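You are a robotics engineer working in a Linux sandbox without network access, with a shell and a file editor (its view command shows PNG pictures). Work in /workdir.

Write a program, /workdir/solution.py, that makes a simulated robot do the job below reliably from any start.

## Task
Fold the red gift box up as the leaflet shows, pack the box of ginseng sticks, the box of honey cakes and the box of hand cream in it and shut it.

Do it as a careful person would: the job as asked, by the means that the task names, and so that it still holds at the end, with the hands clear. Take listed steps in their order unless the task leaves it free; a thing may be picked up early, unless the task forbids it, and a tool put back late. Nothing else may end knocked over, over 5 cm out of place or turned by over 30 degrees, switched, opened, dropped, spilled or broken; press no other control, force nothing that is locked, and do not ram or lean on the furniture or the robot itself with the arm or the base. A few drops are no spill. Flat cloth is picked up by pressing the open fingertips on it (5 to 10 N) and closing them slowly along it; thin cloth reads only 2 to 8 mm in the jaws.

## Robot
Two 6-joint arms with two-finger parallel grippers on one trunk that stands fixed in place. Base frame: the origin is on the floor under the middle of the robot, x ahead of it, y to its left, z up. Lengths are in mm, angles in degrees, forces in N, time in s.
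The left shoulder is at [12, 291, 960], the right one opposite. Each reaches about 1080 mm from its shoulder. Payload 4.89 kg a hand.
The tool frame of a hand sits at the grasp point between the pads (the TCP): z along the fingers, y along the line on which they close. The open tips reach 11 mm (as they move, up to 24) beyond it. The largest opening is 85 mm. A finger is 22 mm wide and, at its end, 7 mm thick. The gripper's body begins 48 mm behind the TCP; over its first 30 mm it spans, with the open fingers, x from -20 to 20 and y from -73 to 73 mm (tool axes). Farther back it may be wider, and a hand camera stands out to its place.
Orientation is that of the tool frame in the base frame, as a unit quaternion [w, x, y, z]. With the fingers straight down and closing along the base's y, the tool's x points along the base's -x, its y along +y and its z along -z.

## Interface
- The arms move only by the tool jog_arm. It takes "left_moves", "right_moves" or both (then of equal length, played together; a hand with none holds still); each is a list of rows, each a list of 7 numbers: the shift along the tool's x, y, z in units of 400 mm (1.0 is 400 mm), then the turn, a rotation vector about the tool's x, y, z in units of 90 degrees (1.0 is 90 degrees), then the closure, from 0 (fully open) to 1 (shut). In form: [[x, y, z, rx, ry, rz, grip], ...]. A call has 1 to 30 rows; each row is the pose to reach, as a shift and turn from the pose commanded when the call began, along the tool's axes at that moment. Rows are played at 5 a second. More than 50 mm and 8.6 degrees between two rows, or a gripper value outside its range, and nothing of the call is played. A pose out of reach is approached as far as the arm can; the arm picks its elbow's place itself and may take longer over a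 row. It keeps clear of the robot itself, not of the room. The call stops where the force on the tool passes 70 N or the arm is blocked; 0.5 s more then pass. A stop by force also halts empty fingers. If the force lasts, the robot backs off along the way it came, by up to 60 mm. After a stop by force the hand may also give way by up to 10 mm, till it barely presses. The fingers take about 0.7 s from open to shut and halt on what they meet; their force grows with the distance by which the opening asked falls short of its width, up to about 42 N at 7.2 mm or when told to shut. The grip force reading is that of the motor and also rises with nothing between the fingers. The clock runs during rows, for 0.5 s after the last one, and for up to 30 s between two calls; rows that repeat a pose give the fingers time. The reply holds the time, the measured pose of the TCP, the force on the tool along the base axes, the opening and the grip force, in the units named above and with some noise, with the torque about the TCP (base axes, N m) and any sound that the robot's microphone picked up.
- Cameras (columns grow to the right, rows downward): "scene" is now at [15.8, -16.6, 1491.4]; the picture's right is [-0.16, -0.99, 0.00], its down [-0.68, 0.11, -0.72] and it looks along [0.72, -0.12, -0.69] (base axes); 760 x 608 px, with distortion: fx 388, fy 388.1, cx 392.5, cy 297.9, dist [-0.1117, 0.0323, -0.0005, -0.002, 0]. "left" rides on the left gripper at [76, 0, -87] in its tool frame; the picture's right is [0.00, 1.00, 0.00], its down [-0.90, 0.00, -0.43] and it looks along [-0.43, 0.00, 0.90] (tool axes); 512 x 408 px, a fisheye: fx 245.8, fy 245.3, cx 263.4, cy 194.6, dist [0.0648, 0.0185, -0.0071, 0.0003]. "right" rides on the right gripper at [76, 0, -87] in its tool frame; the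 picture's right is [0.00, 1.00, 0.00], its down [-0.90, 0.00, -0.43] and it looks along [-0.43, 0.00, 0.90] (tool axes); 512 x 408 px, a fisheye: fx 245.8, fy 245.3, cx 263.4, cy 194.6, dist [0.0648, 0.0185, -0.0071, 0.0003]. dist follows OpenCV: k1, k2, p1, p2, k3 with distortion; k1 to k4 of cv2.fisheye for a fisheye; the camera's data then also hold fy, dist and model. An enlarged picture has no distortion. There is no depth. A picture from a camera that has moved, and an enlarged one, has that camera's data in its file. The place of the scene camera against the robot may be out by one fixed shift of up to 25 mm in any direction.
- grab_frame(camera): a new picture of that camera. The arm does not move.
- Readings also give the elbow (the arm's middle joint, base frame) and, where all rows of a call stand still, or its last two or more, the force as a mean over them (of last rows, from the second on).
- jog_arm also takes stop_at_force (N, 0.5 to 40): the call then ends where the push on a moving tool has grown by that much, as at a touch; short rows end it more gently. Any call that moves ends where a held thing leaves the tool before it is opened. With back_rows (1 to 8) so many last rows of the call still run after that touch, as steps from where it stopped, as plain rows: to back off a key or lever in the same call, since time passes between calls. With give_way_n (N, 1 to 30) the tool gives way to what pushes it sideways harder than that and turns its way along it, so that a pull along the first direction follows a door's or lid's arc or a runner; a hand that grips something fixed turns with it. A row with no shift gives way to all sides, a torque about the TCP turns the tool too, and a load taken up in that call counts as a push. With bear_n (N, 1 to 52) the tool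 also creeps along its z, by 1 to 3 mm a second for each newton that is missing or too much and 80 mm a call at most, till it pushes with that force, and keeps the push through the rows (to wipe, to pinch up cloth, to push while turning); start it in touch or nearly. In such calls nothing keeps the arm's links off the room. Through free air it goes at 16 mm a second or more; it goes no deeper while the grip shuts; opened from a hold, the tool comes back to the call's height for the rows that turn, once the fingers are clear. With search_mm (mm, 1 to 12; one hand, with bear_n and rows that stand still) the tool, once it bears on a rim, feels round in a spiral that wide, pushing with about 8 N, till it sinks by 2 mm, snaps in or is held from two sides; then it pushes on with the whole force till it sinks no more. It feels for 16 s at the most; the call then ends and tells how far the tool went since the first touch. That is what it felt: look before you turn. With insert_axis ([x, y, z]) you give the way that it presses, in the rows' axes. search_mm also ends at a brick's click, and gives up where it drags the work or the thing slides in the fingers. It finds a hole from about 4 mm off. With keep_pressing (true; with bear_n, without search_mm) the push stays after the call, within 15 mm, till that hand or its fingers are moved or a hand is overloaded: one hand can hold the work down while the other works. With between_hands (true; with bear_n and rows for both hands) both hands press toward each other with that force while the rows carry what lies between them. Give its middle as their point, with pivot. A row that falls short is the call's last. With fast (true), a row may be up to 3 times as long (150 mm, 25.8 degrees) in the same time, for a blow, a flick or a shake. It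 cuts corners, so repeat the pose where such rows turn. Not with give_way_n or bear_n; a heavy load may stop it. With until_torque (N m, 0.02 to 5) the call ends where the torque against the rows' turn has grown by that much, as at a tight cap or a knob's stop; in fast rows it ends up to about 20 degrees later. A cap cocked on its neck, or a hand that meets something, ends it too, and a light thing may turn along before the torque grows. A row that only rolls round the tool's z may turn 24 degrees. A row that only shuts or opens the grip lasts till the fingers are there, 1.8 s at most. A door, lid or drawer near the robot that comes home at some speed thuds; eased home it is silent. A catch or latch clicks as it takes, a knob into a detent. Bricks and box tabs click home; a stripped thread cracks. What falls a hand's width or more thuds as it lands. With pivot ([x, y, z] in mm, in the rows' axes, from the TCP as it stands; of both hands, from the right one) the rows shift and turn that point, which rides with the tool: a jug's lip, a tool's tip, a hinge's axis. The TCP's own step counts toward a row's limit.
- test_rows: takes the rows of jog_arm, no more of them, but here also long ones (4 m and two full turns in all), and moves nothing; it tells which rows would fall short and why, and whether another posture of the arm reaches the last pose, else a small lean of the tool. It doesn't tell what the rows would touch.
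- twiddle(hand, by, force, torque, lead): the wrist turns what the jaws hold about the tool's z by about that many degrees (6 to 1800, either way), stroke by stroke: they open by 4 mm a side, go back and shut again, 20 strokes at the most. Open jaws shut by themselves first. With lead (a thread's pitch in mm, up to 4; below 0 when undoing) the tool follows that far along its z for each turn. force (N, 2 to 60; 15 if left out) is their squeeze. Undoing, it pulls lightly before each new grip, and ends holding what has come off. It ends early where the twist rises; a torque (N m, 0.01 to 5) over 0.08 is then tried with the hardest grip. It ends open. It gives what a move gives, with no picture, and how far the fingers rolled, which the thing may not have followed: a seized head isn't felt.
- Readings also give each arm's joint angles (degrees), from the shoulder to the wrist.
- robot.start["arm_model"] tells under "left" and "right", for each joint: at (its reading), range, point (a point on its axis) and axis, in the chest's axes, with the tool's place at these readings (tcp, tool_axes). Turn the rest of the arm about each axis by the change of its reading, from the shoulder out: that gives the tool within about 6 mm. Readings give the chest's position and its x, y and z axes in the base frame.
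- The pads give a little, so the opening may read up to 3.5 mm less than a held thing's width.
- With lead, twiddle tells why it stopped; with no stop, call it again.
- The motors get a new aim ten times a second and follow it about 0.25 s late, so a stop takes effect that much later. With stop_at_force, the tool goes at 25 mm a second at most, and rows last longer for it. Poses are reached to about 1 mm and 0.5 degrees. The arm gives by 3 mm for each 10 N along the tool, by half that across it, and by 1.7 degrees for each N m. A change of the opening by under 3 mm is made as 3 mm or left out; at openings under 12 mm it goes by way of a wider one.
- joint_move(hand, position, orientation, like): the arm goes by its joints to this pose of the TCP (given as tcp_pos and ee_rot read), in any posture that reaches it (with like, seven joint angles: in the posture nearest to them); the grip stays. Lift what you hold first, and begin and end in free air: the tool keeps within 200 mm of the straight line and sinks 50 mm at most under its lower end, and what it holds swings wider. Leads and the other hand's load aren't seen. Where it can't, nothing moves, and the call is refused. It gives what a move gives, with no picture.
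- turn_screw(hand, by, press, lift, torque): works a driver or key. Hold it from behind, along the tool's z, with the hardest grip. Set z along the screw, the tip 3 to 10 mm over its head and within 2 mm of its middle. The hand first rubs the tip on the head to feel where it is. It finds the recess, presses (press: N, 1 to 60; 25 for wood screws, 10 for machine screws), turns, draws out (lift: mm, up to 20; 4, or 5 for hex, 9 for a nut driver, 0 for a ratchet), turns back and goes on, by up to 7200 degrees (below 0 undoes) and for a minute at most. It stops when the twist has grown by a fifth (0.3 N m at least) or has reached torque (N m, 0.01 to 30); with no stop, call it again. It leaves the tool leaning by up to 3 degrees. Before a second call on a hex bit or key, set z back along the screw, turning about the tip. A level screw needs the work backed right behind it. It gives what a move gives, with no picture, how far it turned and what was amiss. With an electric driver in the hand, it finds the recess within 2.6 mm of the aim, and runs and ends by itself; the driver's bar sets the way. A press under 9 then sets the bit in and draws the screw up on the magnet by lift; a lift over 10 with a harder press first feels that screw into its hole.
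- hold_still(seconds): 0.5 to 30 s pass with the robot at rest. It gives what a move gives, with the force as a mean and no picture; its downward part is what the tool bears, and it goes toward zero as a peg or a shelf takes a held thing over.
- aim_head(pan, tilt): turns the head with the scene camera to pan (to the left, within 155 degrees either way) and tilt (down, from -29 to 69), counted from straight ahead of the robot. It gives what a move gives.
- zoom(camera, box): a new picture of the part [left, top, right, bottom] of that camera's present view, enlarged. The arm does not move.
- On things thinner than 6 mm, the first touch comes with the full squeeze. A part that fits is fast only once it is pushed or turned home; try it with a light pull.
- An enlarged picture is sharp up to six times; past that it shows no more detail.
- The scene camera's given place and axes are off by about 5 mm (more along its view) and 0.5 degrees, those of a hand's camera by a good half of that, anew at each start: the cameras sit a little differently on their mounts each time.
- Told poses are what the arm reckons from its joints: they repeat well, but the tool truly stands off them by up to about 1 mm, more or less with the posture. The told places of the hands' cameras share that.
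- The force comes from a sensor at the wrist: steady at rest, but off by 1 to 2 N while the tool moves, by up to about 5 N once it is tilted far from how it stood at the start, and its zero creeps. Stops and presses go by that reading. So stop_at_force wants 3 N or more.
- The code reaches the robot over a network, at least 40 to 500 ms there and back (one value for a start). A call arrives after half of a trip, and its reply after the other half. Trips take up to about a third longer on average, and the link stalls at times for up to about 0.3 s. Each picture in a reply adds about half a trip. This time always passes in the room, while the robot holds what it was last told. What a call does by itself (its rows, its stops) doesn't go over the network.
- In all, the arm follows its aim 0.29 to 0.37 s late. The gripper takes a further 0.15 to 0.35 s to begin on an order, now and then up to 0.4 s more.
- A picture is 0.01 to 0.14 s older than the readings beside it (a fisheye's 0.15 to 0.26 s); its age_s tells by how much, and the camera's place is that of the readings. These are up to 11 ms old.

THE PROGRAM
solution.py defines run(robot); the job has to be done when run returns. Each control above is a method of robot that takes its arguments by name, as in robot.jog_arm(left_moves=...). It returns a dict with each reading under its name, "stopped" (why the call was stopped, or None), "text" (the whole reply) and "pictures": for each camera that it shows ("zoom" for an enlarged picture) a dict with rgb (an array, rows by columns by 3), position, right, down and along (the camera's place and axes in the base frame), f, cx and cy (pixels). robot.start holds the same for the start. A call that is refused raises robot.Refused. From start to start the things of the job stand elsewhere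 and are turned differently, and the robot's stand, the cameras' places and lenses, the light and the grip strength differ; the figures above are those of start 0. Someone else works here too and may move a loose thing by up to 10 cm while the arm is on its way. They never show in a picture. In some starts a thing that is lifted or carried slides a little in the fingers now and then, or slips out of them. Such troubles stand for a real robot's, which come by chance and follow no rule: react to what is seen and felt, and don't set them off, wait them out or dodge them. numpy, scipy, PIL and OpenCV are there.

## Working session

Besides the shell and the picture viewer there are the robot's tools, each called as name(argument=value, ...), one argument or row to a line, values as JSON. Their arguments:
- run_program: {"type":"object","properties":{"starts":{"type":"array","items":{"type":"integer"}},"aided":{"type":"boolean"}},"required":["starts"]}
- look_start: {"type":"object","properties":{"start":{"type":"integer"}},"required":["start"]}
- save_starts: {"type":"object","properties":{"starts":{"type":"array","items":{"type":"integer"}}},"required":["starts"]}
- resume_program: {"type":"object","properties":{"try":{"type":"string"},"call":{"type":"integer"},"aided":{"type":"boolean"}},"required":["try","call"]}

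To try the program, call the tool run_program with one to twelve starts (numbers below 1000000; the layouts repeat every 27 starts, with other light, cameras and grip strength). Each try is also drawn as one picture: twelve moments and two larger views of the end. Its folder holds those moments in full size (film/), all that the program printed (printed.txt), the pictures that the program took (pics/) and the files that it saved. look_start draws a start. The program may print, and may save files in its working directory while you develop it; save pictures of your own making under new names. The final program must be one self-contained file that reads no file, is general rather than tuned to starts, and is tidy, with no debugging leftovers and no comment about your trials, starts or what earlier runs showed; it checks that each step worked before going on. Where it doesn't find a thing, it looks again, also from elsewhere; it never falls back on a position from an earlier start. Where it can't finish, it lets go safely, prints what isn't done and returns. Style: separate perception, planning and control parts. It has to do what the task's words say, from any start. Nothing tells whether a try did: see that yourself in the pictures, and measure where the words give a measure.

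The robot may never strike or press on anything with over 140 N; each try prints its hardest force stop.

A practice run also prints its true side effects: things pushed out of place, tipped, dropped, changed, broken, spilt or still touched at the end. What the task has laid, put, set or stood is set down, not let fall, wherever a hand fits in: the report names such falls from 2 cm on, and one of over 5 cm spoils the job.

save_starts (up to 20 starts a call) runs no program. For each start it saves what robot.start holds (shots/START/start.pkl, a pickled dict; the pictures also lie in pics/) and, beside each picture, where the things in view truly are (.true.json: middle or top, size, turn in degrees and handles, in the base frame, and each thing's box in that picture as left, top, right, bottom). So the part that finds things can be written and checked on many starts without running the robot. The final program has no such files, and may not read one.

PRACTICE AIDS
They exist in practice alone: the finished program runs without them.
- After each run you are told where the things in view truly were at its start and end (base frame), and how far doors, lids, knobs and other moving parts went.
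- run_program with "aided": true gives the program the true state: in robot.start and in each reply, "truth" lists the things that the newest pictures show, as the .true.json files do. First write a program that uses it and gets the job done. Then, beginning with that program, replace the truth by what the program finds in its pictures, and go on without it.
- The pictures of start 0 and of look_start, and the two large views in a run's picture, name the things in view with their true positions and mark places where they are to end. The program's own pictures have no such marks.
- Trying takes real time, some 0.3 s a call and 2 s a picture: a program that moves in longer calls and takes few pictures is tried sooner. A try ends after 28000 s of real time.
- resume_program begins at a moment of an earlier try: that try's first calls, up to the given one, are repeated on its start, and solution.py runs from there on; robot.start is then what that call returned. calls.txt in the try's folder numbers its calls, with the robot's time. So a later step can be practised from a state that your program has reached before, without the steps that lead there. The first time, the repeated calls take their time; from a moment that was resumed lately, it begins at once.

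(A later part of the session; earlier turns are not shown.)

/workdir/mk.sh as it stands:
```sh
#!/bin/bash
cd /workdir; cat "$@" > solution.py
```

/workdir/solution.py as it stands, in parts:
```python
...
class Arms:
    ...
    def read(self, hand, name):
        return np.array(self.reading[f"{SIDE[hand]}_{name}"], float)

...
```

```bash
cd /workdir; cat src/b_see.py; cat dev/hook.py
```

```text
# ======================================================================================
# Perception
# ======================================================================================

CAMERAS = ("scene", "left", "right")
CARD_REDNESS = 0.105
HAND_MOUNT_SPREAD = dict.fromkeys(SIDE.values(), [3, 3, 5, 0.4, 0.4, 0.4])


class View:
    """A picture with its camera. `mount` is the camera's error: a shift and a turn in its own axes."""

    def __init__(self, camera, picture, mount):
        self.camera, self.picture = camera, picture
        self.told_axes = unit(np.array([picture[k] for k in ("right", "down", "along")], float))
        self.position, self.axes = self.placed(mount)
        self.rgb = cv2.GaussianBlur(np.asarray(picture["rgb"], np.float32), (0, 0), 0.6)

    def placed(self, mount):
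        position = self.picture["position"] + mount[:3] @ self.told_axes
        return position, cv2.Rodrigues(np.radians(mount[3:]))[0] @ self.told_axes

    def project(self, points):
        x, y, z = np.moveaxis((points - self.position) @ self.axes.T, -1, 0)
        data, k = self.picture, self.picture.get("dist")
        if data.get("model") == "fisheye":
            radius = np.maximum(np.hypot(x, y), 1e-9)
            angle = np.arctan2(radius, z)
            seen = angle < 1.15
            scale = angle * np.polyval([*k[::-1], 1], angle ** 2) / radius
            x, y = x * scale, y * scale
        else:
            x, y = x / np.maximum(z, 1), y / np.maximum(z, 1)
            r2 = x * x + y * y
            seen = (z > 1) & (r2 < 2.5)
            if k is not None and len(k):
                scale = np.polyval([k[4], k[1], k[0], 1], r2)
                x, y = (x * scale + 2 * k[2] * x * y + k[3] * (r2 + 2 * x * x),
                        y * scale + 2 * k[3] * x * y + k[2] * (r2 + 2 * y * y))
        pixels = np.stack([data["cx"] + data["f"] * x, data["cy"] + data.get("fy", data["f"]) * y], -1)
        return np.where(seen[..., None], pixels, -100.0)

    def colours(self, points, image=None):
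        """The picture at a two-dimensional array of points; black where they are out of view."""
        pixels = self.project(points).astype(np.float32)
        return cv2.remap(self.rgb if image is None else image, pixels[..., 0], pixels[..., 1], cv2.INTER_LINEAR)


def red_part(rgb):
    """Zero for wood and for grey, and linear in the colour, so blur doesn't shift an edge."""
    return rgb @ np.float32([0.57, -1, 0.43])


def redness(rgb):
    return red_part(rgb) / (rgb.sum(-1) + 30)


def is_card(rgb):
    return redness(rgb) > CARD_REDNESS


def is_wood(rgb):
    r, g, b = np.moveaxis(rgb, -1, 0)
    return (redness(rgb) < 0.07) & (r > 1.25 * b + 12) & (g > 1.12 * b + 6) & (r > 80)


class Outline:
    """Points along the panels' edges and on their faces, as they lie on the flat blank."""

    def __init__(self, spacing=5.0):
        most = max(len(panel.corners) for panel in PANELS.values())
        self.normals = np.zeros((len(PANELS), most, 2))
        self.offsets = np.ones((len(PANELS), most))
        edges, faces = [], []
        for index, panel in enumerate(PANELS.values()):
            corners = np.array(panel.corners, float)
            for k, (a, b, kind) in enumerate(zip(corners, np.roll(corners, -1, 0), panel.edges)):
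                normal = unit(vec(b[1] - a[1], a[0] - b[0]))
                normal *= np.sign(normal @ (a - corners.mean(0)))
                self.normals[index, k], self.offsets[index, k] = normal, normal @ a
                count = 0 if kind == "-" else int(np.linalg.norm(b - a) / spacing)
                edges += [(index, kind == "c", *(a + (b - a) * (j + 1) / (count + 1) + normal * (kind == "f")), *normal)
                          for j in range(count)]
            low, high = corners.min(0) + 10, corners.max(0) - 5
            faces += [(index, x, y, CARD / 2) for x in np.arange(low[0], high[0], 26)
                      for y in np.arange(low[1], high[1], 26)
                      if (self.normals[index] @ (x, y) < self.offsets[index]).all()]
        edges, faces = np.array(edges), np.array(faces)
        self.panel, self.cut = edges[:, 0].astype(int), edges[:, 1] > 0
        self.point, self.outward = edges[:, 2:4], np.pad(edges[:, 4:], ((0, 0), (0, 1)))
        self.face_panel, self.face_point = faces[:, 0].astype(int), faces[:, 1:]

    def cast(self, placements, eye, points):
        """How far from the eye the rays through the points meet card, and whether that is on a face."""
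        rotations, shifts = placements
        start = np.einsum("pji,pj->pi", rotations, eye - shifts)
        rays = unit(points - eye) @ rotations
        near = np.where(start[:, 2] > CARD / 2, CARD, 0.0)
        hits = []
        for level in (near, CARD - near):
            reach = (level - start[:, 2])[:, None] / (rays[..., 2] + 1e-12)
            flat = start[:, None, :2] + reach[..., None] * rays[..., :2]
            inside = (flat @ self.normals.transpose(0, 2, 1) <= self.offsets[:, None]).all(-1)
            hits.append(np.where(inside & (reach > 0), reach, np.inf).min(0))
        return np.minimum(*hits), np.isfinite(hits[0]) & (hits[0] <= hits[1])


OUTLINE = Outline()


def place_points(placements, panel, points):
    return np.einsum("nij,nj->ni", placements[0][panel], points) + placements[1][panel]


class Edges:
    """The points of the box's edges at which a view should show red giving way to another colour."""

    def __init__(self, view, box):
        placements = rotations, shifts = box.placements()
        panel, cut = OUTLINE.panel, OUTLINE.cut
        face = rotations[panel, :, 2]
        upper = ((view.position - shifts[panel]) * face).sum(1) > CARD / 2
        flat = np.c_[OUTLINE.point, CARD * upper]
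        point = place_points(placements, panel, flat)
        outward = np.einsum("nij,nj->ni", rotations[panel], OUTLINE.outward)
        along, ray = np.cross(face, outward), unit(point - view.position)
        across = unit(np.cross(ray, along))
        across *= np.sign((across * outward).sum(1))[:, None]
        distance = np.linalg.norm(point - view.position, axis=1)
        pixel = np.maximum(distance / view.picture["f"], 0.6)
        steps = np.stack([-1.2 - 1.5 * pixel, 0.3 + 0.2 * pixel, 1.3 * pixel, 4 + 2 * pixel])
        reach, on_face = (a.reshape(4, -1) for a in OUTLINE.cast(
            placements, view.position, (point + steps[..., None] * across).reshape(-1, 3)))
        bare = np.isinf(reach[2:]).all(0)
        keep = ((abs((face * ray).sum(1)) > 0.2) & on_face[0] & (abs(reach[0] - distance) < 5 - 5 * steps[0])
                & (bare | cut & ~on_face[1] & ~on_face[2] & (reach[1:3] > distance - 3).all(0)))
        self.view = view
        self.panel, self.flat, self.point, self.along, self.across, self.pixel, self.bare = (
            a[keep] for a in (panel, flat, point, along, across, pixel, bare))

    def shifts(self, reach):
        """How far outward of each point the nearest such edge lies in the picture; nan for none within reach."""
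        if not len(self.point):
            return np.zeros(0)
        reach = np.broadcast_to(reach, self.pixel.shape)
        half = int((2 * reach / self.pixel).max()) + 12
        offsets = np.arange(-half, half + 1) * self.pixel[:, None] / 2
        rgb = self.view.colours(self.point[:, None] + offsets[..., None] * self.across[:, None])
        red, share, light = red_part(rgb), redness(rgb), rgb.sum(-1)

        def at(values, steps):
            return np.roll(values, -steps, 1)

        drop = at(red, -2) - at(red, 2)
        inside = at(share, -4)
        outside = np.min([at(share, k) for k in range(1, 6)], 0)
        gripper = (at(share, 11) < 0.07) & (at(light, 11) < 0.8 * at(light, -4))
        found = ((drop >= at(drop, -1)) & (drop > at(drop, 1)) & (drop > 0.22 * at(red, -4)) & ~gripper
                 & (inside > CARD_REDNESS) & (outside < 0.65 * inside) & (abs(offsets) <= reach[:, None]))
        best = np.arange(len(drop)), np.where(found, abs(offsets), np.inf).argmin(1)
        before, peak, after = at(drop, -1)[best], drop[best], at(drop, 1)[best]
        fraction = (after - before) / np.maximum(4 * peak - 2 * before - 2 * after, 1e-6)
        return np.where(found.any(1), offsets[best] + fraction * self.pixel / 2, np.nan)

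    def weights(self):
        """Points that crowd together in the picture share their vote."""
        rays = self.point - self.view.position
        apart = np.sqrt(np.maximum(2 - 2 * unit(rays) @ unit(rays).T, 0)) * np.linalg.norm(rays, axis=1)
        return 1 / np.maximum(1 - apart / 5, 0).sum(0)

    def contradicted(self):
        """Points with wood where the card should be, or card where there should be none."""
        if not len(self.point):
            return np.zeros(0, bool)
        offsets = (2.5 + 1.5 * self.pixel)[:, None] * vec(-1, 1)
        rgb = self.view.colours(self.point[:, None] + offsets[..., None] * self.across[:, None])
        return is_wood(rgb[:, 0]) | self.bare & is_card(rgb[:, 1])


def support(views, box):
    """How many edge points the views confirm, and how many they contradict."""
    edges = [Edges(view, box) for view in views]
    return (sum(np.isfinite(e.shifts(1.5 + e.pixel / 2)).sum() for e in edges),
            sum(e.contradicted().sum() for e in edges))


def search_box(view, box, reach, step, turns):
    """The best match of the box's shape to the red in the view, on a grid of places round `box`."""
    evidence = cv2.GaussianBlur(is_card(view.rgb) - 0.7 * is_wood(view.rgb).astype(np.float32), (0, 0), 1.5)
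    edges = Edges(view, box)
    faces = box.from_base(place_points(box.placements(), OUTLINE.face_panel, OUTLINE.face_point))
    ring = box.from_base((edges.point + 14 * edges.across)[edges.bare][::4])
    points, signs = np.vstack([faces, ring]), np.r_[np.ones(len(faces)), -np.ones(len(ring))]
    grid = np.arange(-reach, reach + 1, step)
    shifts = np.array([(x, y, 0.0) for x in grid for y in grid])
    scores = np.array([view.colours(replace(box, yaw=box.yaw + t).to_base(points) + shifts[:, None], evidence) @ signs
                       for t in turns])
    t, s = np.unravel_index(scores.argmax(), scores.shape)
    return replace(box, origin=box.origin + shifts[s], yaw=wrap(box.yaw + turns[t]))


def scan_fold(views, box, name, low, high, step=2.5):
    """The fold angle in a range that explains most edges; where the views can't tell, the one that `box` has."""
    carried = {name}
    for other, panel in PANELS.items():
        if panel.parent in carried:
            carried.add(other)
    moves = np.array([panel in carried for panel in PANELS])
    hinge, axis = vec(*PANELS[name].hinge, 0), PANELS[name].axis

    def score(angle):
        total = -0.1 * min(abs(angle - box.folds[name]), 50)
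        for view in views:
            edges = Edges(view, box.folded({name: angle}))
            radius = np.linalg.norm(np.cross(edges.flat - hinge, axis), axis=1)
            slack = 2 + np.radians(step) * radius * moves[edges.panel]
            merit = np.nan_to_num(1 - (edges.shifts(slack) / slack) ** 2) - 0.5 * edges.contradicted()
            total += merit @ edges.weights()
        return total

    return max(np.arange(low, high + step, step), key=score)


def fit_box(views, box, mounts, fold_spread, height_spread=0.0, mount_spread=None, reaches=(10, 5, 3, 2.5)):
    """Robust least squares on the edges. What is given a spread is fitted along with the box's place.
    Returns the box and the cameras' mounts."""
    mount_spread = mount_spread or {}
    names, cameras = list(fold_spread), list(mount_spread)
    spread = np.concatenate([[30, 30, height_spread + 1e-6, 10], list(fold_spread.values()), *mount_spread.values()])

    def state(p):
        folds = {name: box.folds[name] + d for name, d in zip(names, p[4:])}
        errors = {camera: mounts[camera] + d for camera, d in zip(cameras, p[4 + len(names):].reshape(-1, 6))}
        return Box(box.origin + p[:3], box.yaw + p[3], {**box.folds, **folds}), {**mounts, **errors}

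    def residuals(p, matches):
        fitted, errors = state(p)
        placements, parts = fitted.placements(), []
        for view, panel, flat, plane, pixel in matches:
            position, axes = view.placed(errors[view.camera])
            parts.append((((place_points(placements, panel, flat) - position) @ axes.T) * plane).sum(1) / pixel)
        return np.concatenate(parts)

    p = np.zeros(len(spread))
    for reach in reaches:
        fitted, errors = state(p)
        matches = []
        for view in views:
            view.position, view.axes = view.placed(errors[view.camera])
            edges = Edges(view, fitted)
            shifts = edges.shifts(reach)
            ok = np.isfinite(shifts)
            rays = edges.point[ok] + shifts[ok, None] * edges.across[ok] - view.position
            planes = unit(np.cross(rays, edges.along[ok])) @ view.axes.T
            matches.append((view, edges.panel[ok], edges.flat[ok], planes, np.hypot(edges.pixel[ok], 0.7)))
        error = residuals(p, matches)
        slopes = np.stack([(residuals(p + d, matches) - error) / 0.01 for d in np.eye(len(p)) * 0.01], 1)
        step = np.zeros(len(p))
        for scale in (reach, reach / 2, reach / 4, reach / 4):
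            weighted = slopes.T / (1 + ((error + slopes @ step) / scale) ** 2) / 4
            step = -np.linalg.solve(weighted @ slopes + np.diag(spread ** -2.0), weighted @ error + p / spread ** 2)
        p += step
    fitted, errors = state(p)
    for view in views:
        view.position, view.axes = view.placed(errors[view.camera])
    return fitted, errors


class Tones:
    """The hue, saturation and brightness of each pixel, taken against the table in the same picture."""

    def __init__(self, rgb):
        red, green, blue = np.moveaxis(np.log(rgb + 4), -1, 0)
        tone, wood = np.stack([red - green, blue - green, green], -1), is_wood(rgb)
        if wood.any():
            tone -= np.median(tone[wood & (green >= np.median(green[wood]))], 0)
        self.hue = np.degrees(np.arctan2(tone[..., 1], tone[..., 0]))
        self.saturation, self.brightness = np.hypot(tone[..., 0], tone[..., 1]), tone[..., 2]

    def of(self, good, saturation, brightness=-0.7):
        return (abs(wrap(self.hue - good.hue)) < 22) & (self.saturation > saturation) & (self.brightness > brightness)


def plane_grid(middle, reach, step):
    x, y = np.meshgrid(*[np.arange(-reach, reach + step, step)] * 2)
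    return middle + np.stack([x, y, 0 * x], -1)


def patches(mask, step):
    """The outlines of a mask's patches, with specks left out and print filled in."""
    mask = np.uint8(mask)
    for operation, size in ((cv2.MORPH_OPEN, 3), (cv2.MORPH_CLOSE, 14), (cv2.MORPH_OPEN, 10)):
        brush = cv2.getStructuringElement(cv2.MORPH_ELLIPSE, (int(size / step) | 1,) * 2)
        mask = cv2.morphologyEx(mask, operation, brush)
    return cv2.findContours(mask, cv2.RETR_EXTERNAL, cv2.CHAIN_APPROX_NONE)[0]


def find_good(view, good, middle, reach):
< truncated lines 300-329 >
...b = view.colours(grid)
    tones = Tones(rgb)
    solid = is_card(rgb) | (tones.brightness > -0.45) & (tones.saturation < 0.25)
    return [solid[np.linalg.norm(grid - point, axis=-1) < 50].mean() for point in points]


class Eyes:
    """Takes the pictures, and keeps the cameras' errors as measured on the flat blank."""

    def __init__(self, robot):
        self.robot = robot
        self.mounts = {camera: np.zeros(6) for camera in CAMERAS}
        self.calibrated = False
        self.scene = None

    def view(self, camera):
        picture = self.robot.grab_frame(camera=camera)["pictures"][camera]
        if camera == "scene":
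            self.scene = picture
        return View(camera, picture, self.mounts[camera])

    def aim(self, point):
        x, y, z = point - self.scene["position"]
        self.robot.aim_head(pan=np.degrees(np.arctan2(y, x)), tilt=np.degrees(np.arctan2(-z, np.hypot(x, y))))
        return self.view("scene")

    def close_up(self, points):
        """An enlarged part of the scene camera's view that holds the points."""
        pixels = View("scene", self.scene, self.mounts["scene"]).project(np.reshape(points, (-1, 3)))
        size = vec(*np.shape(self.scene["rgb"])[1::-1])
        low, high = pixels.min(0) - 15, pixels.max(0) + 15
        half = size / 2 * np.clip(((high - low) / size).max(), 1 / 6, 1)
        centre = np.clip((low + high) / 2, half, size - half)
        reply = self.robot.zoom(camera="scene", box=[int(round(v)) for v in (*(centre - half), *(centre + half))])
        return View("scene", reply["pictures"]["zoom"], self.mounts["scene"])

    def box_views(self, box):
        views = [self.view(camera) for camera in SIDE.values()]
        corners = place_points(box.placements(), OUTLINE.panel, np.pad(OUTLINE.point, ((0, 0), (0, 1))))
        return views + [self.close_up(corners)] if self.calibrated else views

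    def find_blank(self, expected):
        """The rough place of the flat blank, from the head; it turns if the blank isn't in view."""
        for offset in (None, 0, -350, 350):
            view = self.view("scene") if offset is None else self.aim(expected + offset * Y)
            box = search_box(view, Box(expected, 0), 350, 25, np.arange(-180, 180, 10))
            box = search_box(view, box, 24, 6, np.arange(-8, 9, 2))
            faces = place_points(box.placements(), OUTLINE.face_panel, OUTLINE.face_point)
            if is_card(view.colours(faces[None])).mean() > 0.55:
                return box, view
        raise Mishap("the flat blank is nowhere to be seen")

    def calibrate(self, box, views):
        """Fits the errors of all cameras to the flat blank, seen by the hands from several sides."""
        box, self.mounts = fit_box(views, box, self.mounts, {}, 0, HAND_MOUNT_SPREAD)
        scene = self.close_up(plane_grid(box.to_base(vec(0, 90, 0)), 240, 240))
        apparent = search_box(scene, search_box(scene, box, 72, 6, [-2, 0, 2]), 6, 2, [-1, 0, 1])
        self.mounts["scene"] = self.mounts["scene"] + np.r_[scene.told_axes @ (box.origin - apparent.origin), 0, 0, 0]
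        spread = {**dict.fromkeys(SIDE.values(), [2, 2, 2, 0.3, 0.3, 0.3]), "scene": [20, 20, 20, 0.6, 0.6, 0.6]}
        box, self.mounts = fit_box(views + [scene], box, self.mounts, {}, 0, spread)
        self.calibrated = True
        return box

    def track(self, box, doubts):
        """The box as it is now. `doubts` gives a range for each fold that may be far from what `box` has."""
        views = self.box_views(box)
        spread = {name: 3 if abs(angle) > 5 else 1 for name, angle in box.folds.items() if name != "floor"}
        unknown = (0, {}) if self.calibrated else (3, HAND_MOUNT_SPREAD)
        for start in (box, *views[::-1]):
            if isinstance(start, View):
                start = search_box(start, box, 132, 12, np.arange(-32, 33, 4))
                start = search_box(views[-1], start, 12, 3, np.arange(-4, 5, 2)) if self.calibrated else start
            found = fit_box(views, start, self.mounts, spread, *unknown)[0]
            for name, (low, high) in doubts.items():
                found = found.folded({name: scan_fold(views, found, name, low, high)})
            if doubts:
                found = fit_box(views, found, self.mounts, spread, *unknown, reaches=(4, 2.5))[0]
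            confirmed, contradicted = support(views, found)
            if confirmed > 60 + 5 * contradicted:
                return found
        raise Mishap("the gift box can't be made out")

    def spot_from_head(self, good, middle, reach):
        spot = find_good(self.close_up(plane_grid(middle, reach * 0.8, reach * 0.8)), good, middle, reach)
        return spot and (find_good(self.close_up(plane_grid(spot.middle, 120, 120)), good, spot.middle, 160) or spot)

    def spot_from_hand(self, hand, good, middle):
        return find_good(self.view(SIDE[hand]), good, middle, 200)

    def sees_in_box(self, good, box, height, hand=None):
        view = self.view(SIDE[hand]) if hand else self.close_up(plane_grid(box.origin + 40 * Z, 150, 150))
        return share_in_box(view, good, box, height) > 0.2

    def sees_past(self, hand, points):
        """Whether the hand's camera finds no card at most of the points."""
        return is_card(self.view(SIDE[hand]).colours(points[None])).mean() < 0.5


# ---------------------------------------------------------------- DEV HOOK (not in the final program)
import builtins, pickle, hashlib, sys, time, os, traceback
np.set_printoptions(precision=1, suppress=True, linewidth=220)
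RESUME = None      # (run folder, step index)
STOP_AFTER = None
RESCUE = False
SKIP = ()
def log(*a):
    with open('log.txt', 'a') as f: builtins.print(*a, file=f)
def print(*a):
    builtins.print(*a); log('!!', *a)
TN = {'front': 'front wall', 'back': 'back wall', 'lid': 'lid', 'flap': 'tuck flap'}
for _s in SIDE.values():
    TN.update({f'{_s} front ear': f'{_s} front ear', f'{_s} back ear': f'{_s} back ear', f'{_s} wing': f'{_s} lid wing', f'{_s} outer': f'{_s} outer wall', f'{_s} strip': f'{_s} wall top', f'{_s} inner': f'{_s} inner wall'})
SH = {k: ''.join(w[0] for w in k.split()) if ' ' in k else {'front': 'F', 'back': 'B', 'lid': 'L', 'flap': 'T'}[k] for k in TN}
class Spy:
    def __init__(s, r): s.r = r; s.start = r.start; s.n = 0; s.T = {}; s.now = {}; s.fresh = set(); s.take(r.start)
    def take(s, rep):
        s.now = {t['name'].replace('red gift box ', ''): t for t in rep.get('truth', [])}; s.T.update(s.now); s.fresh |= set(s.now); s.t = rep.get('time_s', getattr(s, 't', 0)); return rep
    def __getattr__(s, k):
        f = getattr(s.r, k)
        if k == 'Refused': return f
        def call(**a):
            s.n += 1; return s.take(f(**a))
        return call
def true_box(spy):
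    b = spy.T.get('red gift box')
    if not b: return None
    yaw = b['yaw']; c = vec(*b['centre'])
    return Box(vec(c[0], c[1], 725), yaw, {**dict.fromkeys(PANELS, 0.), **{k: float(spy.T[n]['now']) for k, n in TN.items() if n in spy.T}})
def folds(f): return ' '.join(f'{SH[k]}={v:.0f}' for k, v in f.items() if k in SH and abs(v) > 2.5)
SPY = None; LOOKS = []
_take = Arms.take
def take(self, reply):
    _take(self, reply); fr = sys._getframe(1)
    while fr.f_code.co_name in ('go', 'go_together', 'wait', 'set_gap', 'play'): fr = fr.f_back
    tip = lambda h: self.in_frame(self.measured(h, min(max(self.gap(h), 0), 85))).tip
    o = f"#{SPY.n} {fr.f_code.co_name}:{fr.f_lineno - fr.f_code.co_firstlineno}"
    for h in SIDE:
        if np.linalg.norm(tip(h) - self.at_home_tip(h)) > 22: o += f" {SIDE[h][0]}{tip(h)} F{self.force(h)} g{self.gap(h):.0f}"
    ch = {k: float(SPY.now[n]['now']) for k, n in TN.items() if n in SPY.now and abs(SPY.now[n]['now'] - self.box_seen.get(k, 0)) > 2.5}
    self.box_seen.update(ch); o += ' | ' + ' '.join(f'{SH[k]}={v:.0f}' for k, v in ch.items())
    for n in ['red gift box'] + [g.name for g in GOODS]:
        t = SPY.now.get(n)
        if t:
            v = vec(*t['centre'], t['yaw'], t['tilt'])
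            if abs(v - self.box_seen.get(n, 0)).max() > 2.5: self.box_seen[n] = v; o += f" {n[7:12] if n[0] == 'b' else 'BOX'}{self.frame.from_base(v[:3])}y{v[3] - self.frame.yaw:.0f}t{v[4]:.0f}"
    if fr.f_code.co_name in ('carry', 'put_in', 'put_down'):
        m = self.measured(RIGHT, 0)
        for g in GOODS:
            t = SPY.now.get(g.name)
            if t and np.linalg.norm(t['centre'] - m.tcp) < 75 and self.gap(RIGHT) < g.width + 3: o += f" INHAND{(t['centre'] - m.tcp) @ m.axes} grip{float(self.read(RIGHT, 'gripper_force')):.0f}"
    log(o, (reply['stopped'] or '')[11:75], *[l[:200] for l in reply['text'].split('\n') if 'reach' in l or 'heard' in l])
Arms.take = take; Arms.box_seen = {}; Arms.at_home_tip = lambda self, h: watch_pose(h).tip
def pic_id(v): return v.camera, hashlib.md5(np.ascontiguousarray(v.picture['rgb'], np.uint8).tobytes()).hexdigest()
PICS = []
_vi = View.__init__
def vi(self, camera, picture, mount): _vi(self, camera, picture, mount); PICS.append(pic_id(self))
View.__init__ = vi
_bv = Eyes.box_views
def bv(self, box): self.last = _bv(self, box); return self.last
Eyes.box_views = bv
def keep(**k):
    LOOKS.append(dict(k, n=SPY.n)); pickle.dump(LOOKS, open('looks.pkl', 'wb'))
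def plain(b): return b and (b.origin, b.yaw, b.folds)
_track = Eyes.track
def track(self, box, doubts):
    t0 = time.process_time(); SPY.fresh = set()
    try: found = _track(self, box, doubts)
    except Mishap: found = None
    tb = true_box(SPY); keep(kind='track', box=plain(box), doubts=doubts, found=plain(found), truth=plain(tb), mounts=dict(self.mounts), cal=self.calibrated, pics=[pic_id(v) for v in self.last])
    o = f'  LOOK#{SPY.n} {time.process_time() - t0:.1f}s '
    if found: o += f"{found.origin} {found.yaw:.1f} moved{box.from_base(found.origin)[:2]} sup{[tuple(map(int, support([v], found))) for v in self.last]} " + ' '.join(f'{SH[k]}={found.folds[k]:.0f}' for k in doubts)
    else: o += 'FAILED'
    if tb and found:
        e = tb.from_base(found.origin); o += f" ERR{e} y{found.yaw - tb.yaw:.1f} " + ' '.join(f'{SH[k]}{found.folds[k] - tb.folds[k]:+.0f}' for k in TN if TN[k] in SPY.fresh and abs(found.folds[k] - tb.folds[k]) > 4)
    if tb and RESCUE and (not found or np.linalg.norm(e[:2]) > (4 if self.calibrated else 8) or any(abs(found.folds[k] - tb.folds[k]) > 7 for k in doubts)):
        o += ' RESCUED'; found = tb
    log(o)
    if not found: raise Mishap("the gift box can't be made out")
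    return found
Eyes.track = track
_cal = Eyes.calibrate
def cal(self, box, views):
    m0 = dict(self.mounts); found = _cal(self, box, views); tb = true_box(SPY)
    keep(kind='cal', box=plain(box), found=plain(found), truth=plain(tb), mounts=m0, pics=[pic_id(v) for v in views] + PICS[-1:])
    log(f'  CAL {found.origin} {found.yaw:.1f}', tb and f'ERR{tb.from_base(found.origin)} y{found.yaw - tb.yaw:.1f}', *[f'{k}{np.round(v, 2).tolist()}' for k, v in self.mounts.items()]); return found
Eyes.calibrate = cal
_fg = find_good
def find_good(view, good, middle, reach):
    s = _fg(view, good, middle, reach); t = SPY.T.get(good.name)
    keep(kind='good', good=good.name, middle=middle, reach=reach, found=s and tuple(s), truth=t, mounts={view.camera: np.r_[view.told_axes @ (view.position - view.picture['position']), np.degrees(cv2.Rodrigues(view.axes @ view.told_axes.T)[0].ravel())]}, pics=[pic_id(view)])
    log(f'  GOOD#{SPY.n} {good.name[7:12]} {view.camera} r{reach}', s and f'{s.middle} {s.heading:.0f}', t and s and f"ERR{(s.middle - t['centre'])[:2] @ turn(Z, t['yaw'])[:2, :2]} y{(s.heading - t['yaw'] + 90) % 180 - 90:.1f}"); return s
_sib = Eyes.sees_in_box
def sib(self, good, box, height, hand=None):
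    r = _sib(self, good, box, height, hand); keep(kind='inbox', good=good.name, box=plain(box), height=height, found=r, mounts=dict(self.mounts), pics=PICS[-1:]); log(f'  INBOX {good.name} {r}'); return r
Eyes.sees_in_box = sib
_sp = Eyes.sees_past
def sp(self, hand, points):
    r = _sp(self, hand, points); keep(kind='past', points=points, found=r, mounts=dict(self.mounts), pics=PICS[-1:]); log(f'  PAST {hand} {r}'); return r
Eyes.sees_past = sp
HOLDS = [HOLD_FOR_CREASE, HOLD_TO_TIP, HOLD_FOR_LID, HOLD_FOR_FRONT, HOLD_FOR_BACK, *HOLD_ASTRIDE.values(), *PINCH.values()]
_attempt = Job.attempt
def attempt(self, name, step):
    k = [n for n, _ in self.steps()].index(name)
    if RESUME and k < RESUME[1]: return True
    if RESUME and k == RESUME[1]:
        S = pickle.load(open(RESUME[0] + f'/state{k}.pkl', 'rb')); SPY.n = S['n']; SPY.T = {**S['T'], **SPY.T}
        self.home, self.box = Box(*S['home']), Box(*S['box']); self.held = None if S['held'] is None else HOLDS[S['held']]; self.vacated = S['vacated'] and Spot(*S['vacated'])
        self.eyes.mounts, self.eyes.calibrated, self.eyes.scene = S['mounts'], S['cal'], S['scene'] and dict(S['scene'], rgb=np.zeros((608, 760, 3), np.uint8))
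        self.arms.aims = {h: Aim(*a) for h, a in S['aims'].items()}; self.arms.unsure = S['unsure']; self.arms.clicks = S['clicks']
    if k in SKIP: return True
    if STOP_AFTER is not None and k > STOP_AFTER: return False
    S = dict(t=SPY.t, tcp=self.arms.read(RIGHT, 'tcp_pos'), n=SPY.n, T=SPY.T, home=plain(self.home), box=plain(self.box), held=next((i for i, h in enumerate(HOLDS) if h is self.held), None), vacated=self.vacated and tuple(self.vacated), mounts=self.eyes.mounts, cal=self.eyes.calibrated,
             scene=self.eyes.scene and dict(self.eyes.scene, rgb=None), aims={h: tuple(a) for h, a in self.arms.aims.items()}, unsure=self.arms.unsure, clicks=self.arms.clicks, model=SPY.start['arm_model'], chest=SPY.start['chest position'])
    pickle.dump(S, open(f'state{k}.pkl', 'wb')); log(f'== STEP {k} after call {SPY.n} t={self.arms.reading["time_s"]} real={time.time() - T0:.0f}: {name}')
    return _attempt(self, name, step)
Job.attempt = attempt
_run = run; T0 = time.time()
def run(robot):
    global SPY, RESUME
    SPY = Spy(robot)
    if robot.start.get('time_s', 1) > 0:
        import glob
        now = robot.start['time_s'] if 'time_s' in robot.start else None; best = (9e9,)
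        for f in sorted(glob.glob('/workdir/runs/*/state*.pkl')):
            S = pickle.load(open(f, 'rb'))
            if 't' not in S: continue
            d = abs(S['t'] - now) + 0.01 * np.linalg.norm(S['tcp'] - robot.start['right_tcp_pos'])
            if d <= best[0]: best = (d, os.path.dirname(f), int(os.path.basename(f)[5:-4]))
        RESUME = best[1:]; log('RESUME', best)
    if RESUME:
        S = pickle.load(open(RESUME[0] + f'/state{RESUME[1]}.pkl', 'rb')); SPY.start = dict(robot.start, arm_model=S['model']); SPY.start['chest position'] = S['chest']
        if 'left_tcp_pos' not in SPY.start: SPY.start.update(robot.hold_still(seconds=.5)); pickle.dump(dict(S, n=S['n'] + 1), open('resumed.pkl', 'wb'))
    try: _run(SPY)
    except Exception: log(traceback.format_exc()); raise
    log(f'== END call {SPY.n} real={time.time() - T0:.0f}')
```

```bash
cd /workdir; ./mk.sh src/*.py; wc solution.py; tail -15 solution.py; python3 -c "import ast;ast.parse(open('solution.py').read())"; cp -r src bak/src042
```

```text
 1710  9155 78161 solution.py
        arms.go_together({hand: [low_watch_pose(hand)] for hand in SIDE})
        shut = any(self.eyes.sees_past(hand, self.box.to_base(over_far_corner(hand))) for hand in SIDE)
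        arms.go_together({hand: [self.at_home(watch_pose(hand))] for hand in SIDE})
        if not shut:
            raise Mishap("it stands ajar")


def run(robot):
    job = Job(robot)
    steps = job.steps()
    for index, (name, step) in enumerate(steps):
        if not job.attempt(name, step):
            print("Not done: " + "; ".join(name for name, _ in steps[index:]))
            return
    print("The gift box is folded, packed and shut.")
```

run_program(
  starts=[201,202],
)

```text
start 201: the program ran to its end; ended at 867 s after 450 calls; force stops 0; side effects: none; picture: runs/042_start201/film.png
truly, at the start (base frame, mm): red gift box middle [687.0, -126.0, 726.0], turned -29.0 degrees; box of ginseng sticks middle [947.0, -393.0, 737.0], turned -37.0 degrees; red gift box inside top [689.0, -123.0, 728.0], turned -29.0 degrees; box of honey cakes middle [1002.0, -319.0, 737.0], turned -37.0 degrees; box of hand cream middle [1058.0, -246.0, 737.0], turned -37.0 degrees; red gift box left back ear middle [627.0, 16.0, 726.0], turned to 0.0 degrees (shut 90.0, open 0.0); red gift box left lid wing middle [680.0, 97.0, 726.0], turned to 0.0 degrees (shut 90.0, open 0.0); red gift box left inner wall middle [497.0, -21.0, 726.0], turned to 0.0 degrees (shut 90.0, open 0.0); red gift box left wall top middle [533.0, -40.0, 726.0], turned to 0.0 degrees (shut 90.0, open 0.0); red gift box left outer wall middle [568.0, -60.0, 726.0], turned to -0.0 degrees (shut 90.0, open 0.0); red gift box right front ear middle [747.0, -269.0, 726.0], turned to -0.0 degrees (shut 90.0, open 0.0); red gift box back wall middle [734.0, -42.0, 726.0], turned to -0.0 degrees (shut 90.0, open 0.0); red gift box lid middle [780.0, 41.0, 726.0],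 turned to -0.0 degrees (shut 90.0, open 0.0); red gift box left front ear middle [535.0, -150.0, 726.0], turned to -0.0 degrees (shut 90.0, open 0.0); red gift box front wall middle [640.0, -210.0, 726.0], turned to 0.0 degrees (shut 90.0, open 0.0); red gift box tuck flap middle [825.0, 121.0, 726.0], turned to -0.0 degrees (shut 90.0, open 0.0)
truly, at the end (base frame, mm): red gift box middle [583.0, 66.0, 726.0], turned -89.0 degrees; box of ginseng sticks middle [581.0, 74.0, 736.0], turned -87.0 degrees; box of honey cakes middle [582.0, 71.0, 753.0], turned -88.0 degrees; box of hand cream middle [583.0, 73.0, 770.0], turned -89.0 degrees; red gift box left wall top middle [582.0, 161.0, 801.0], turned to 92.3 degrees (shut 90.0, open 0.0); red gift box left lid wing middle [577.0, 151.0, 811.0], turned to 94.5 degrees (shut 90.0, open 0.0); red gift box right wall top middle [585.0, -29.0, 801.0], turned to 92.6 degrees (shut 90.0, open 0.0); red gift box right lid wing middle [579.0, -18.0, 811.0], turned to 95.3 degrees (shut 90.0, open 0.0); red gift box left outer wall middle [582.0, 165.0, 764.0], turned to 89.7 degrees (shut 90.0, open 0.0); red gift box left front ear middle [550.0, 161.0, 762.0], turned to 89.5 degrees (shut 90.0, open 0.0); red gift box left inner wall middle [582.0, 158.0, 764.0], turned to 87.1 degrees (shut 90.0, open 0.0); red gift box right outer wall middle [585.0, -32.0, 764.0], turned to 89.7 degrees (shut 90.0, open 0.0); red gift box right front ear middle [553.0, -29.0, 762.0], turned to 89.5 degrees (shut 90.0, open 0.0); red gift box right inner wall middle [584.0, -25.0, 764.0], turned to 86.9 degrees (shut 90.0, open 0.0); red gift box tuck flap middle [514.0, 65.0, 858.0], turned to 50.5 degrees (shut 90.0, open 0.0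); red gift box lid middle [594.0, 66.0, 834.0], turned to 54.0 degrees (shut 90.0, open 0.0)
truly, parts that move: red gift box left back ear turns from 90 (shut) to 0 (open) degrees: 0 at the start, -34.7 to 148.2 on the way, 89.5 at the end; red gift box left lid wing turns from 90 (shut) to 0 (open) degrees: 0 at the start, 0 to 160.5 on the way, 94.5 at the end; red gift box left inner wall turns from 90 (shut) to 0 (open) degrees: 0 at the start, 0 to 109.9 on the way, 87.1 at the end; red gift box left wall top turns from 90 (shut) to 0 (open) degrees: 0 at the start, -0.7 to 95.7 on the way, 92.3 at the end; red gift box left outer wall turns from 90 (shut) to 0 (open) degrees: -0 at the start, -0 to 90.3 on the way, 89.7 at the end; red gift box right front ear turns from 90 (shut) to 0 (open) degrees: -0 at the start, -37.5 to 149.3 on the way, 89.5 at the end; red gift box back wall turns from 90 (shut) to 0 (open) degrees: -0 at the start, -0.7 to 149.8 on the way, 91 at the end; red gift box lid turns from 90 (shut) to 0 (open) degrees: -0 at the start, -1.7 to 86.5 on the way, 54 at the end
Could not pack the box of honey cakes: it isn't in the fingers
Could not shut the lid: the gift box can't be made out
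Could not shut the lid: the gift box can't be made out
Could not shut the lid: the gift box can't be made out
Could not shut the lid: the gift box can't be made out
Not done: shut the lid

start 202: the program ran to its end; ended at 854 s after 425 calls; force stops 0; side effects: none; picture: runs/042_start202/film.png
truly, at the start (base frame, mm): red gift box middle [645.0, -133.0, 726.0], turned -34.0 degrees; box of ginseng sticks middle [979.0, -481.0, 737.0], turned -26.0 degrees; red gift box inside top [647.0, -130.0, 728.0], turned -34.0 degrees; box of honey cakes middle [1019.0, -398.0, 737.0], turned -26.0 degrees; box of hand cream middle [1059.0, -315.0, 737.0], turned -26.0 degrees; red gift box left back ear middle [598.0, 14.0, 726.0], turned to 0.0 degrees (shut 90.0, open 0.0); red gift box left lid wing middle [657.0, 90.0, 726.0], turned to 0.0 degrees (shut 90.0, open 0.0); red gift box left wall top middle [499.0, -33.0, 726.0], turned to 0.0 degrees (shut 90.0, open 0.0); red gift box left inner wall middle [465.0, -10.0, 726.0], turned to 0.0 degrees (shut 90.0, open 0.0); red gift box left outer wall middle [532.0, -56.0, 726.0], turned to -0.0 degrees (shut 90.0, open 0.0); red gift box back wall middle [699.0, -53.0, 726.0], turned to -0.0 degrees (shut 90.0, open 0.0); red gift box lid middle [753.0, 25.0, 726.0], turned to -0.0 degrees (shut 90.0, open 0.0); red gift box left front ear middle [491.0, -143.0, 726.0], turned to -0.0 degrees (shut 90.0, open 0.0); red gift box tuck flap middle [804.0, 100.0, 726.0], turned to -0.0 degrees (shut 90.0, open 0.0); red gift box front wall middle [590.0, -212.0, 726.0], turned to -0.0 degrees (shut 90.0, open 0.0); red gift box right front ear middle [691.0, -280.0, 726.0], turned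 to -0.0 degrees (shut 90.0, open 0.0)
truly, at the end (base frame, mm): red gift box middle [582.0, 61.0, 726.0], turned -89.0 degrees; box of ginseng sticks middle [580.0, 67.0, 736.0], turned -88.0 degrees; box of honey cakes middle [580.0, 65.0, 753.0], turned -89.0 degrees; box of hand cream middle [579.0, 63.0, 770.0], turned -89.0 degrees; red gift box left wall top middle [581.0, 156.0, 801.0], turned to 92.5 degrees (shut 90.0, open 0.0); red gift box right wall top middle [583.0, -34.0, 801.0], turned to 92.6 degrees (shut 90.0, open 0.0); red gift box left lid wing middle [576.0, 146.0, 811.0], turned to 94.9 degrees (shut 90.0, open 0.0); red gift box right lid wing middle [578.0, -23.0, 811.0], turned to 95.9 degrees (shut 90.0, open 0.0); red gift box left outer wall middle [581.0, 160.0, 764.0], turned to 89.7 degrees (shut 90.0, open 0.0); red gift box left front ear middle [549.0, 156.0, 762.0], turned to 89.5 degrees (shut 90.0, open 0.0); red gift box right outer wall middle [583.0, -37.0, 764.0], turned to 89.7 degrees (shut 90.0, open 0.0); red gift box right front ear middle [551.0, -34.0, 762.0], turned to 89.5 degrees (shut 90.0, open 0.0); red gift box left inner wall middle [581.0, 153.0, 764.0], turned to 86.9 degrees (shut 90.0, open 0.0); red gift box right inner wall middle [583.0, -30.0, 764.0], turned to 86.9 degrees (shut 90.0, open 0.0); red gift box tuck flap middle [513.0, 61.0, 858.0], turned to 51.8 degrees (shut 90.0, open 0.0); red gift box lid middle [592.0, 61.0, 835.0], turned to 53.9 degrees (shut 90.0, open 0.0)
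truly, parts that move: red gift box left back ear turns from 90 (shut) to 0 (open) degrees: 0 at the start, -37.1 to 147.8 on the way, 89.5 at the end; red gift box left lid wing turns from 90 (shut) to 0 (open) degrees: 0 at the start, 0 to 163.4 on the way, 94.9 at the end; red gift box left wall top turns from 90 (shut) to 0 (open) degrees: 0 at the start, -0.8 to 96.8 on the way, 92.5 at the end; red gift box left inner wall turns from 90 (shut) to 0 (open) degrees: 0 at the start, 0 to 107.9 on the way, 86.9 at the end; red gift box left outer wall turns from 90 (shut) to 0 (open) degrees: -0 at the start, -0 to 90.3 on the way, 89.7 at the end; red gift box back wall turns from 90 (shut) to 0 (open) degrees: -0 at the start, -0.8 to 150.4 on the way, 91 at the end; red gift box lid turns from 90 (shut) to 0 (open) degrees: -0 at the start, -1.5 to 86.4 on the way, 53.9 at the end; red gift box left front ear turns from 90 (shut) to 0 (open) degrees: -0 at the start, -35.8 to 147 on the way, 89.5 at the end
Could not shut the lid: the gift box can't be made out
Could not shut the lid: the gift box can't be made out
Could not shut the lid: the gift box can't be made out
Could not shut the lid: the gift box can't be made out
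Not done: shut the lid
```

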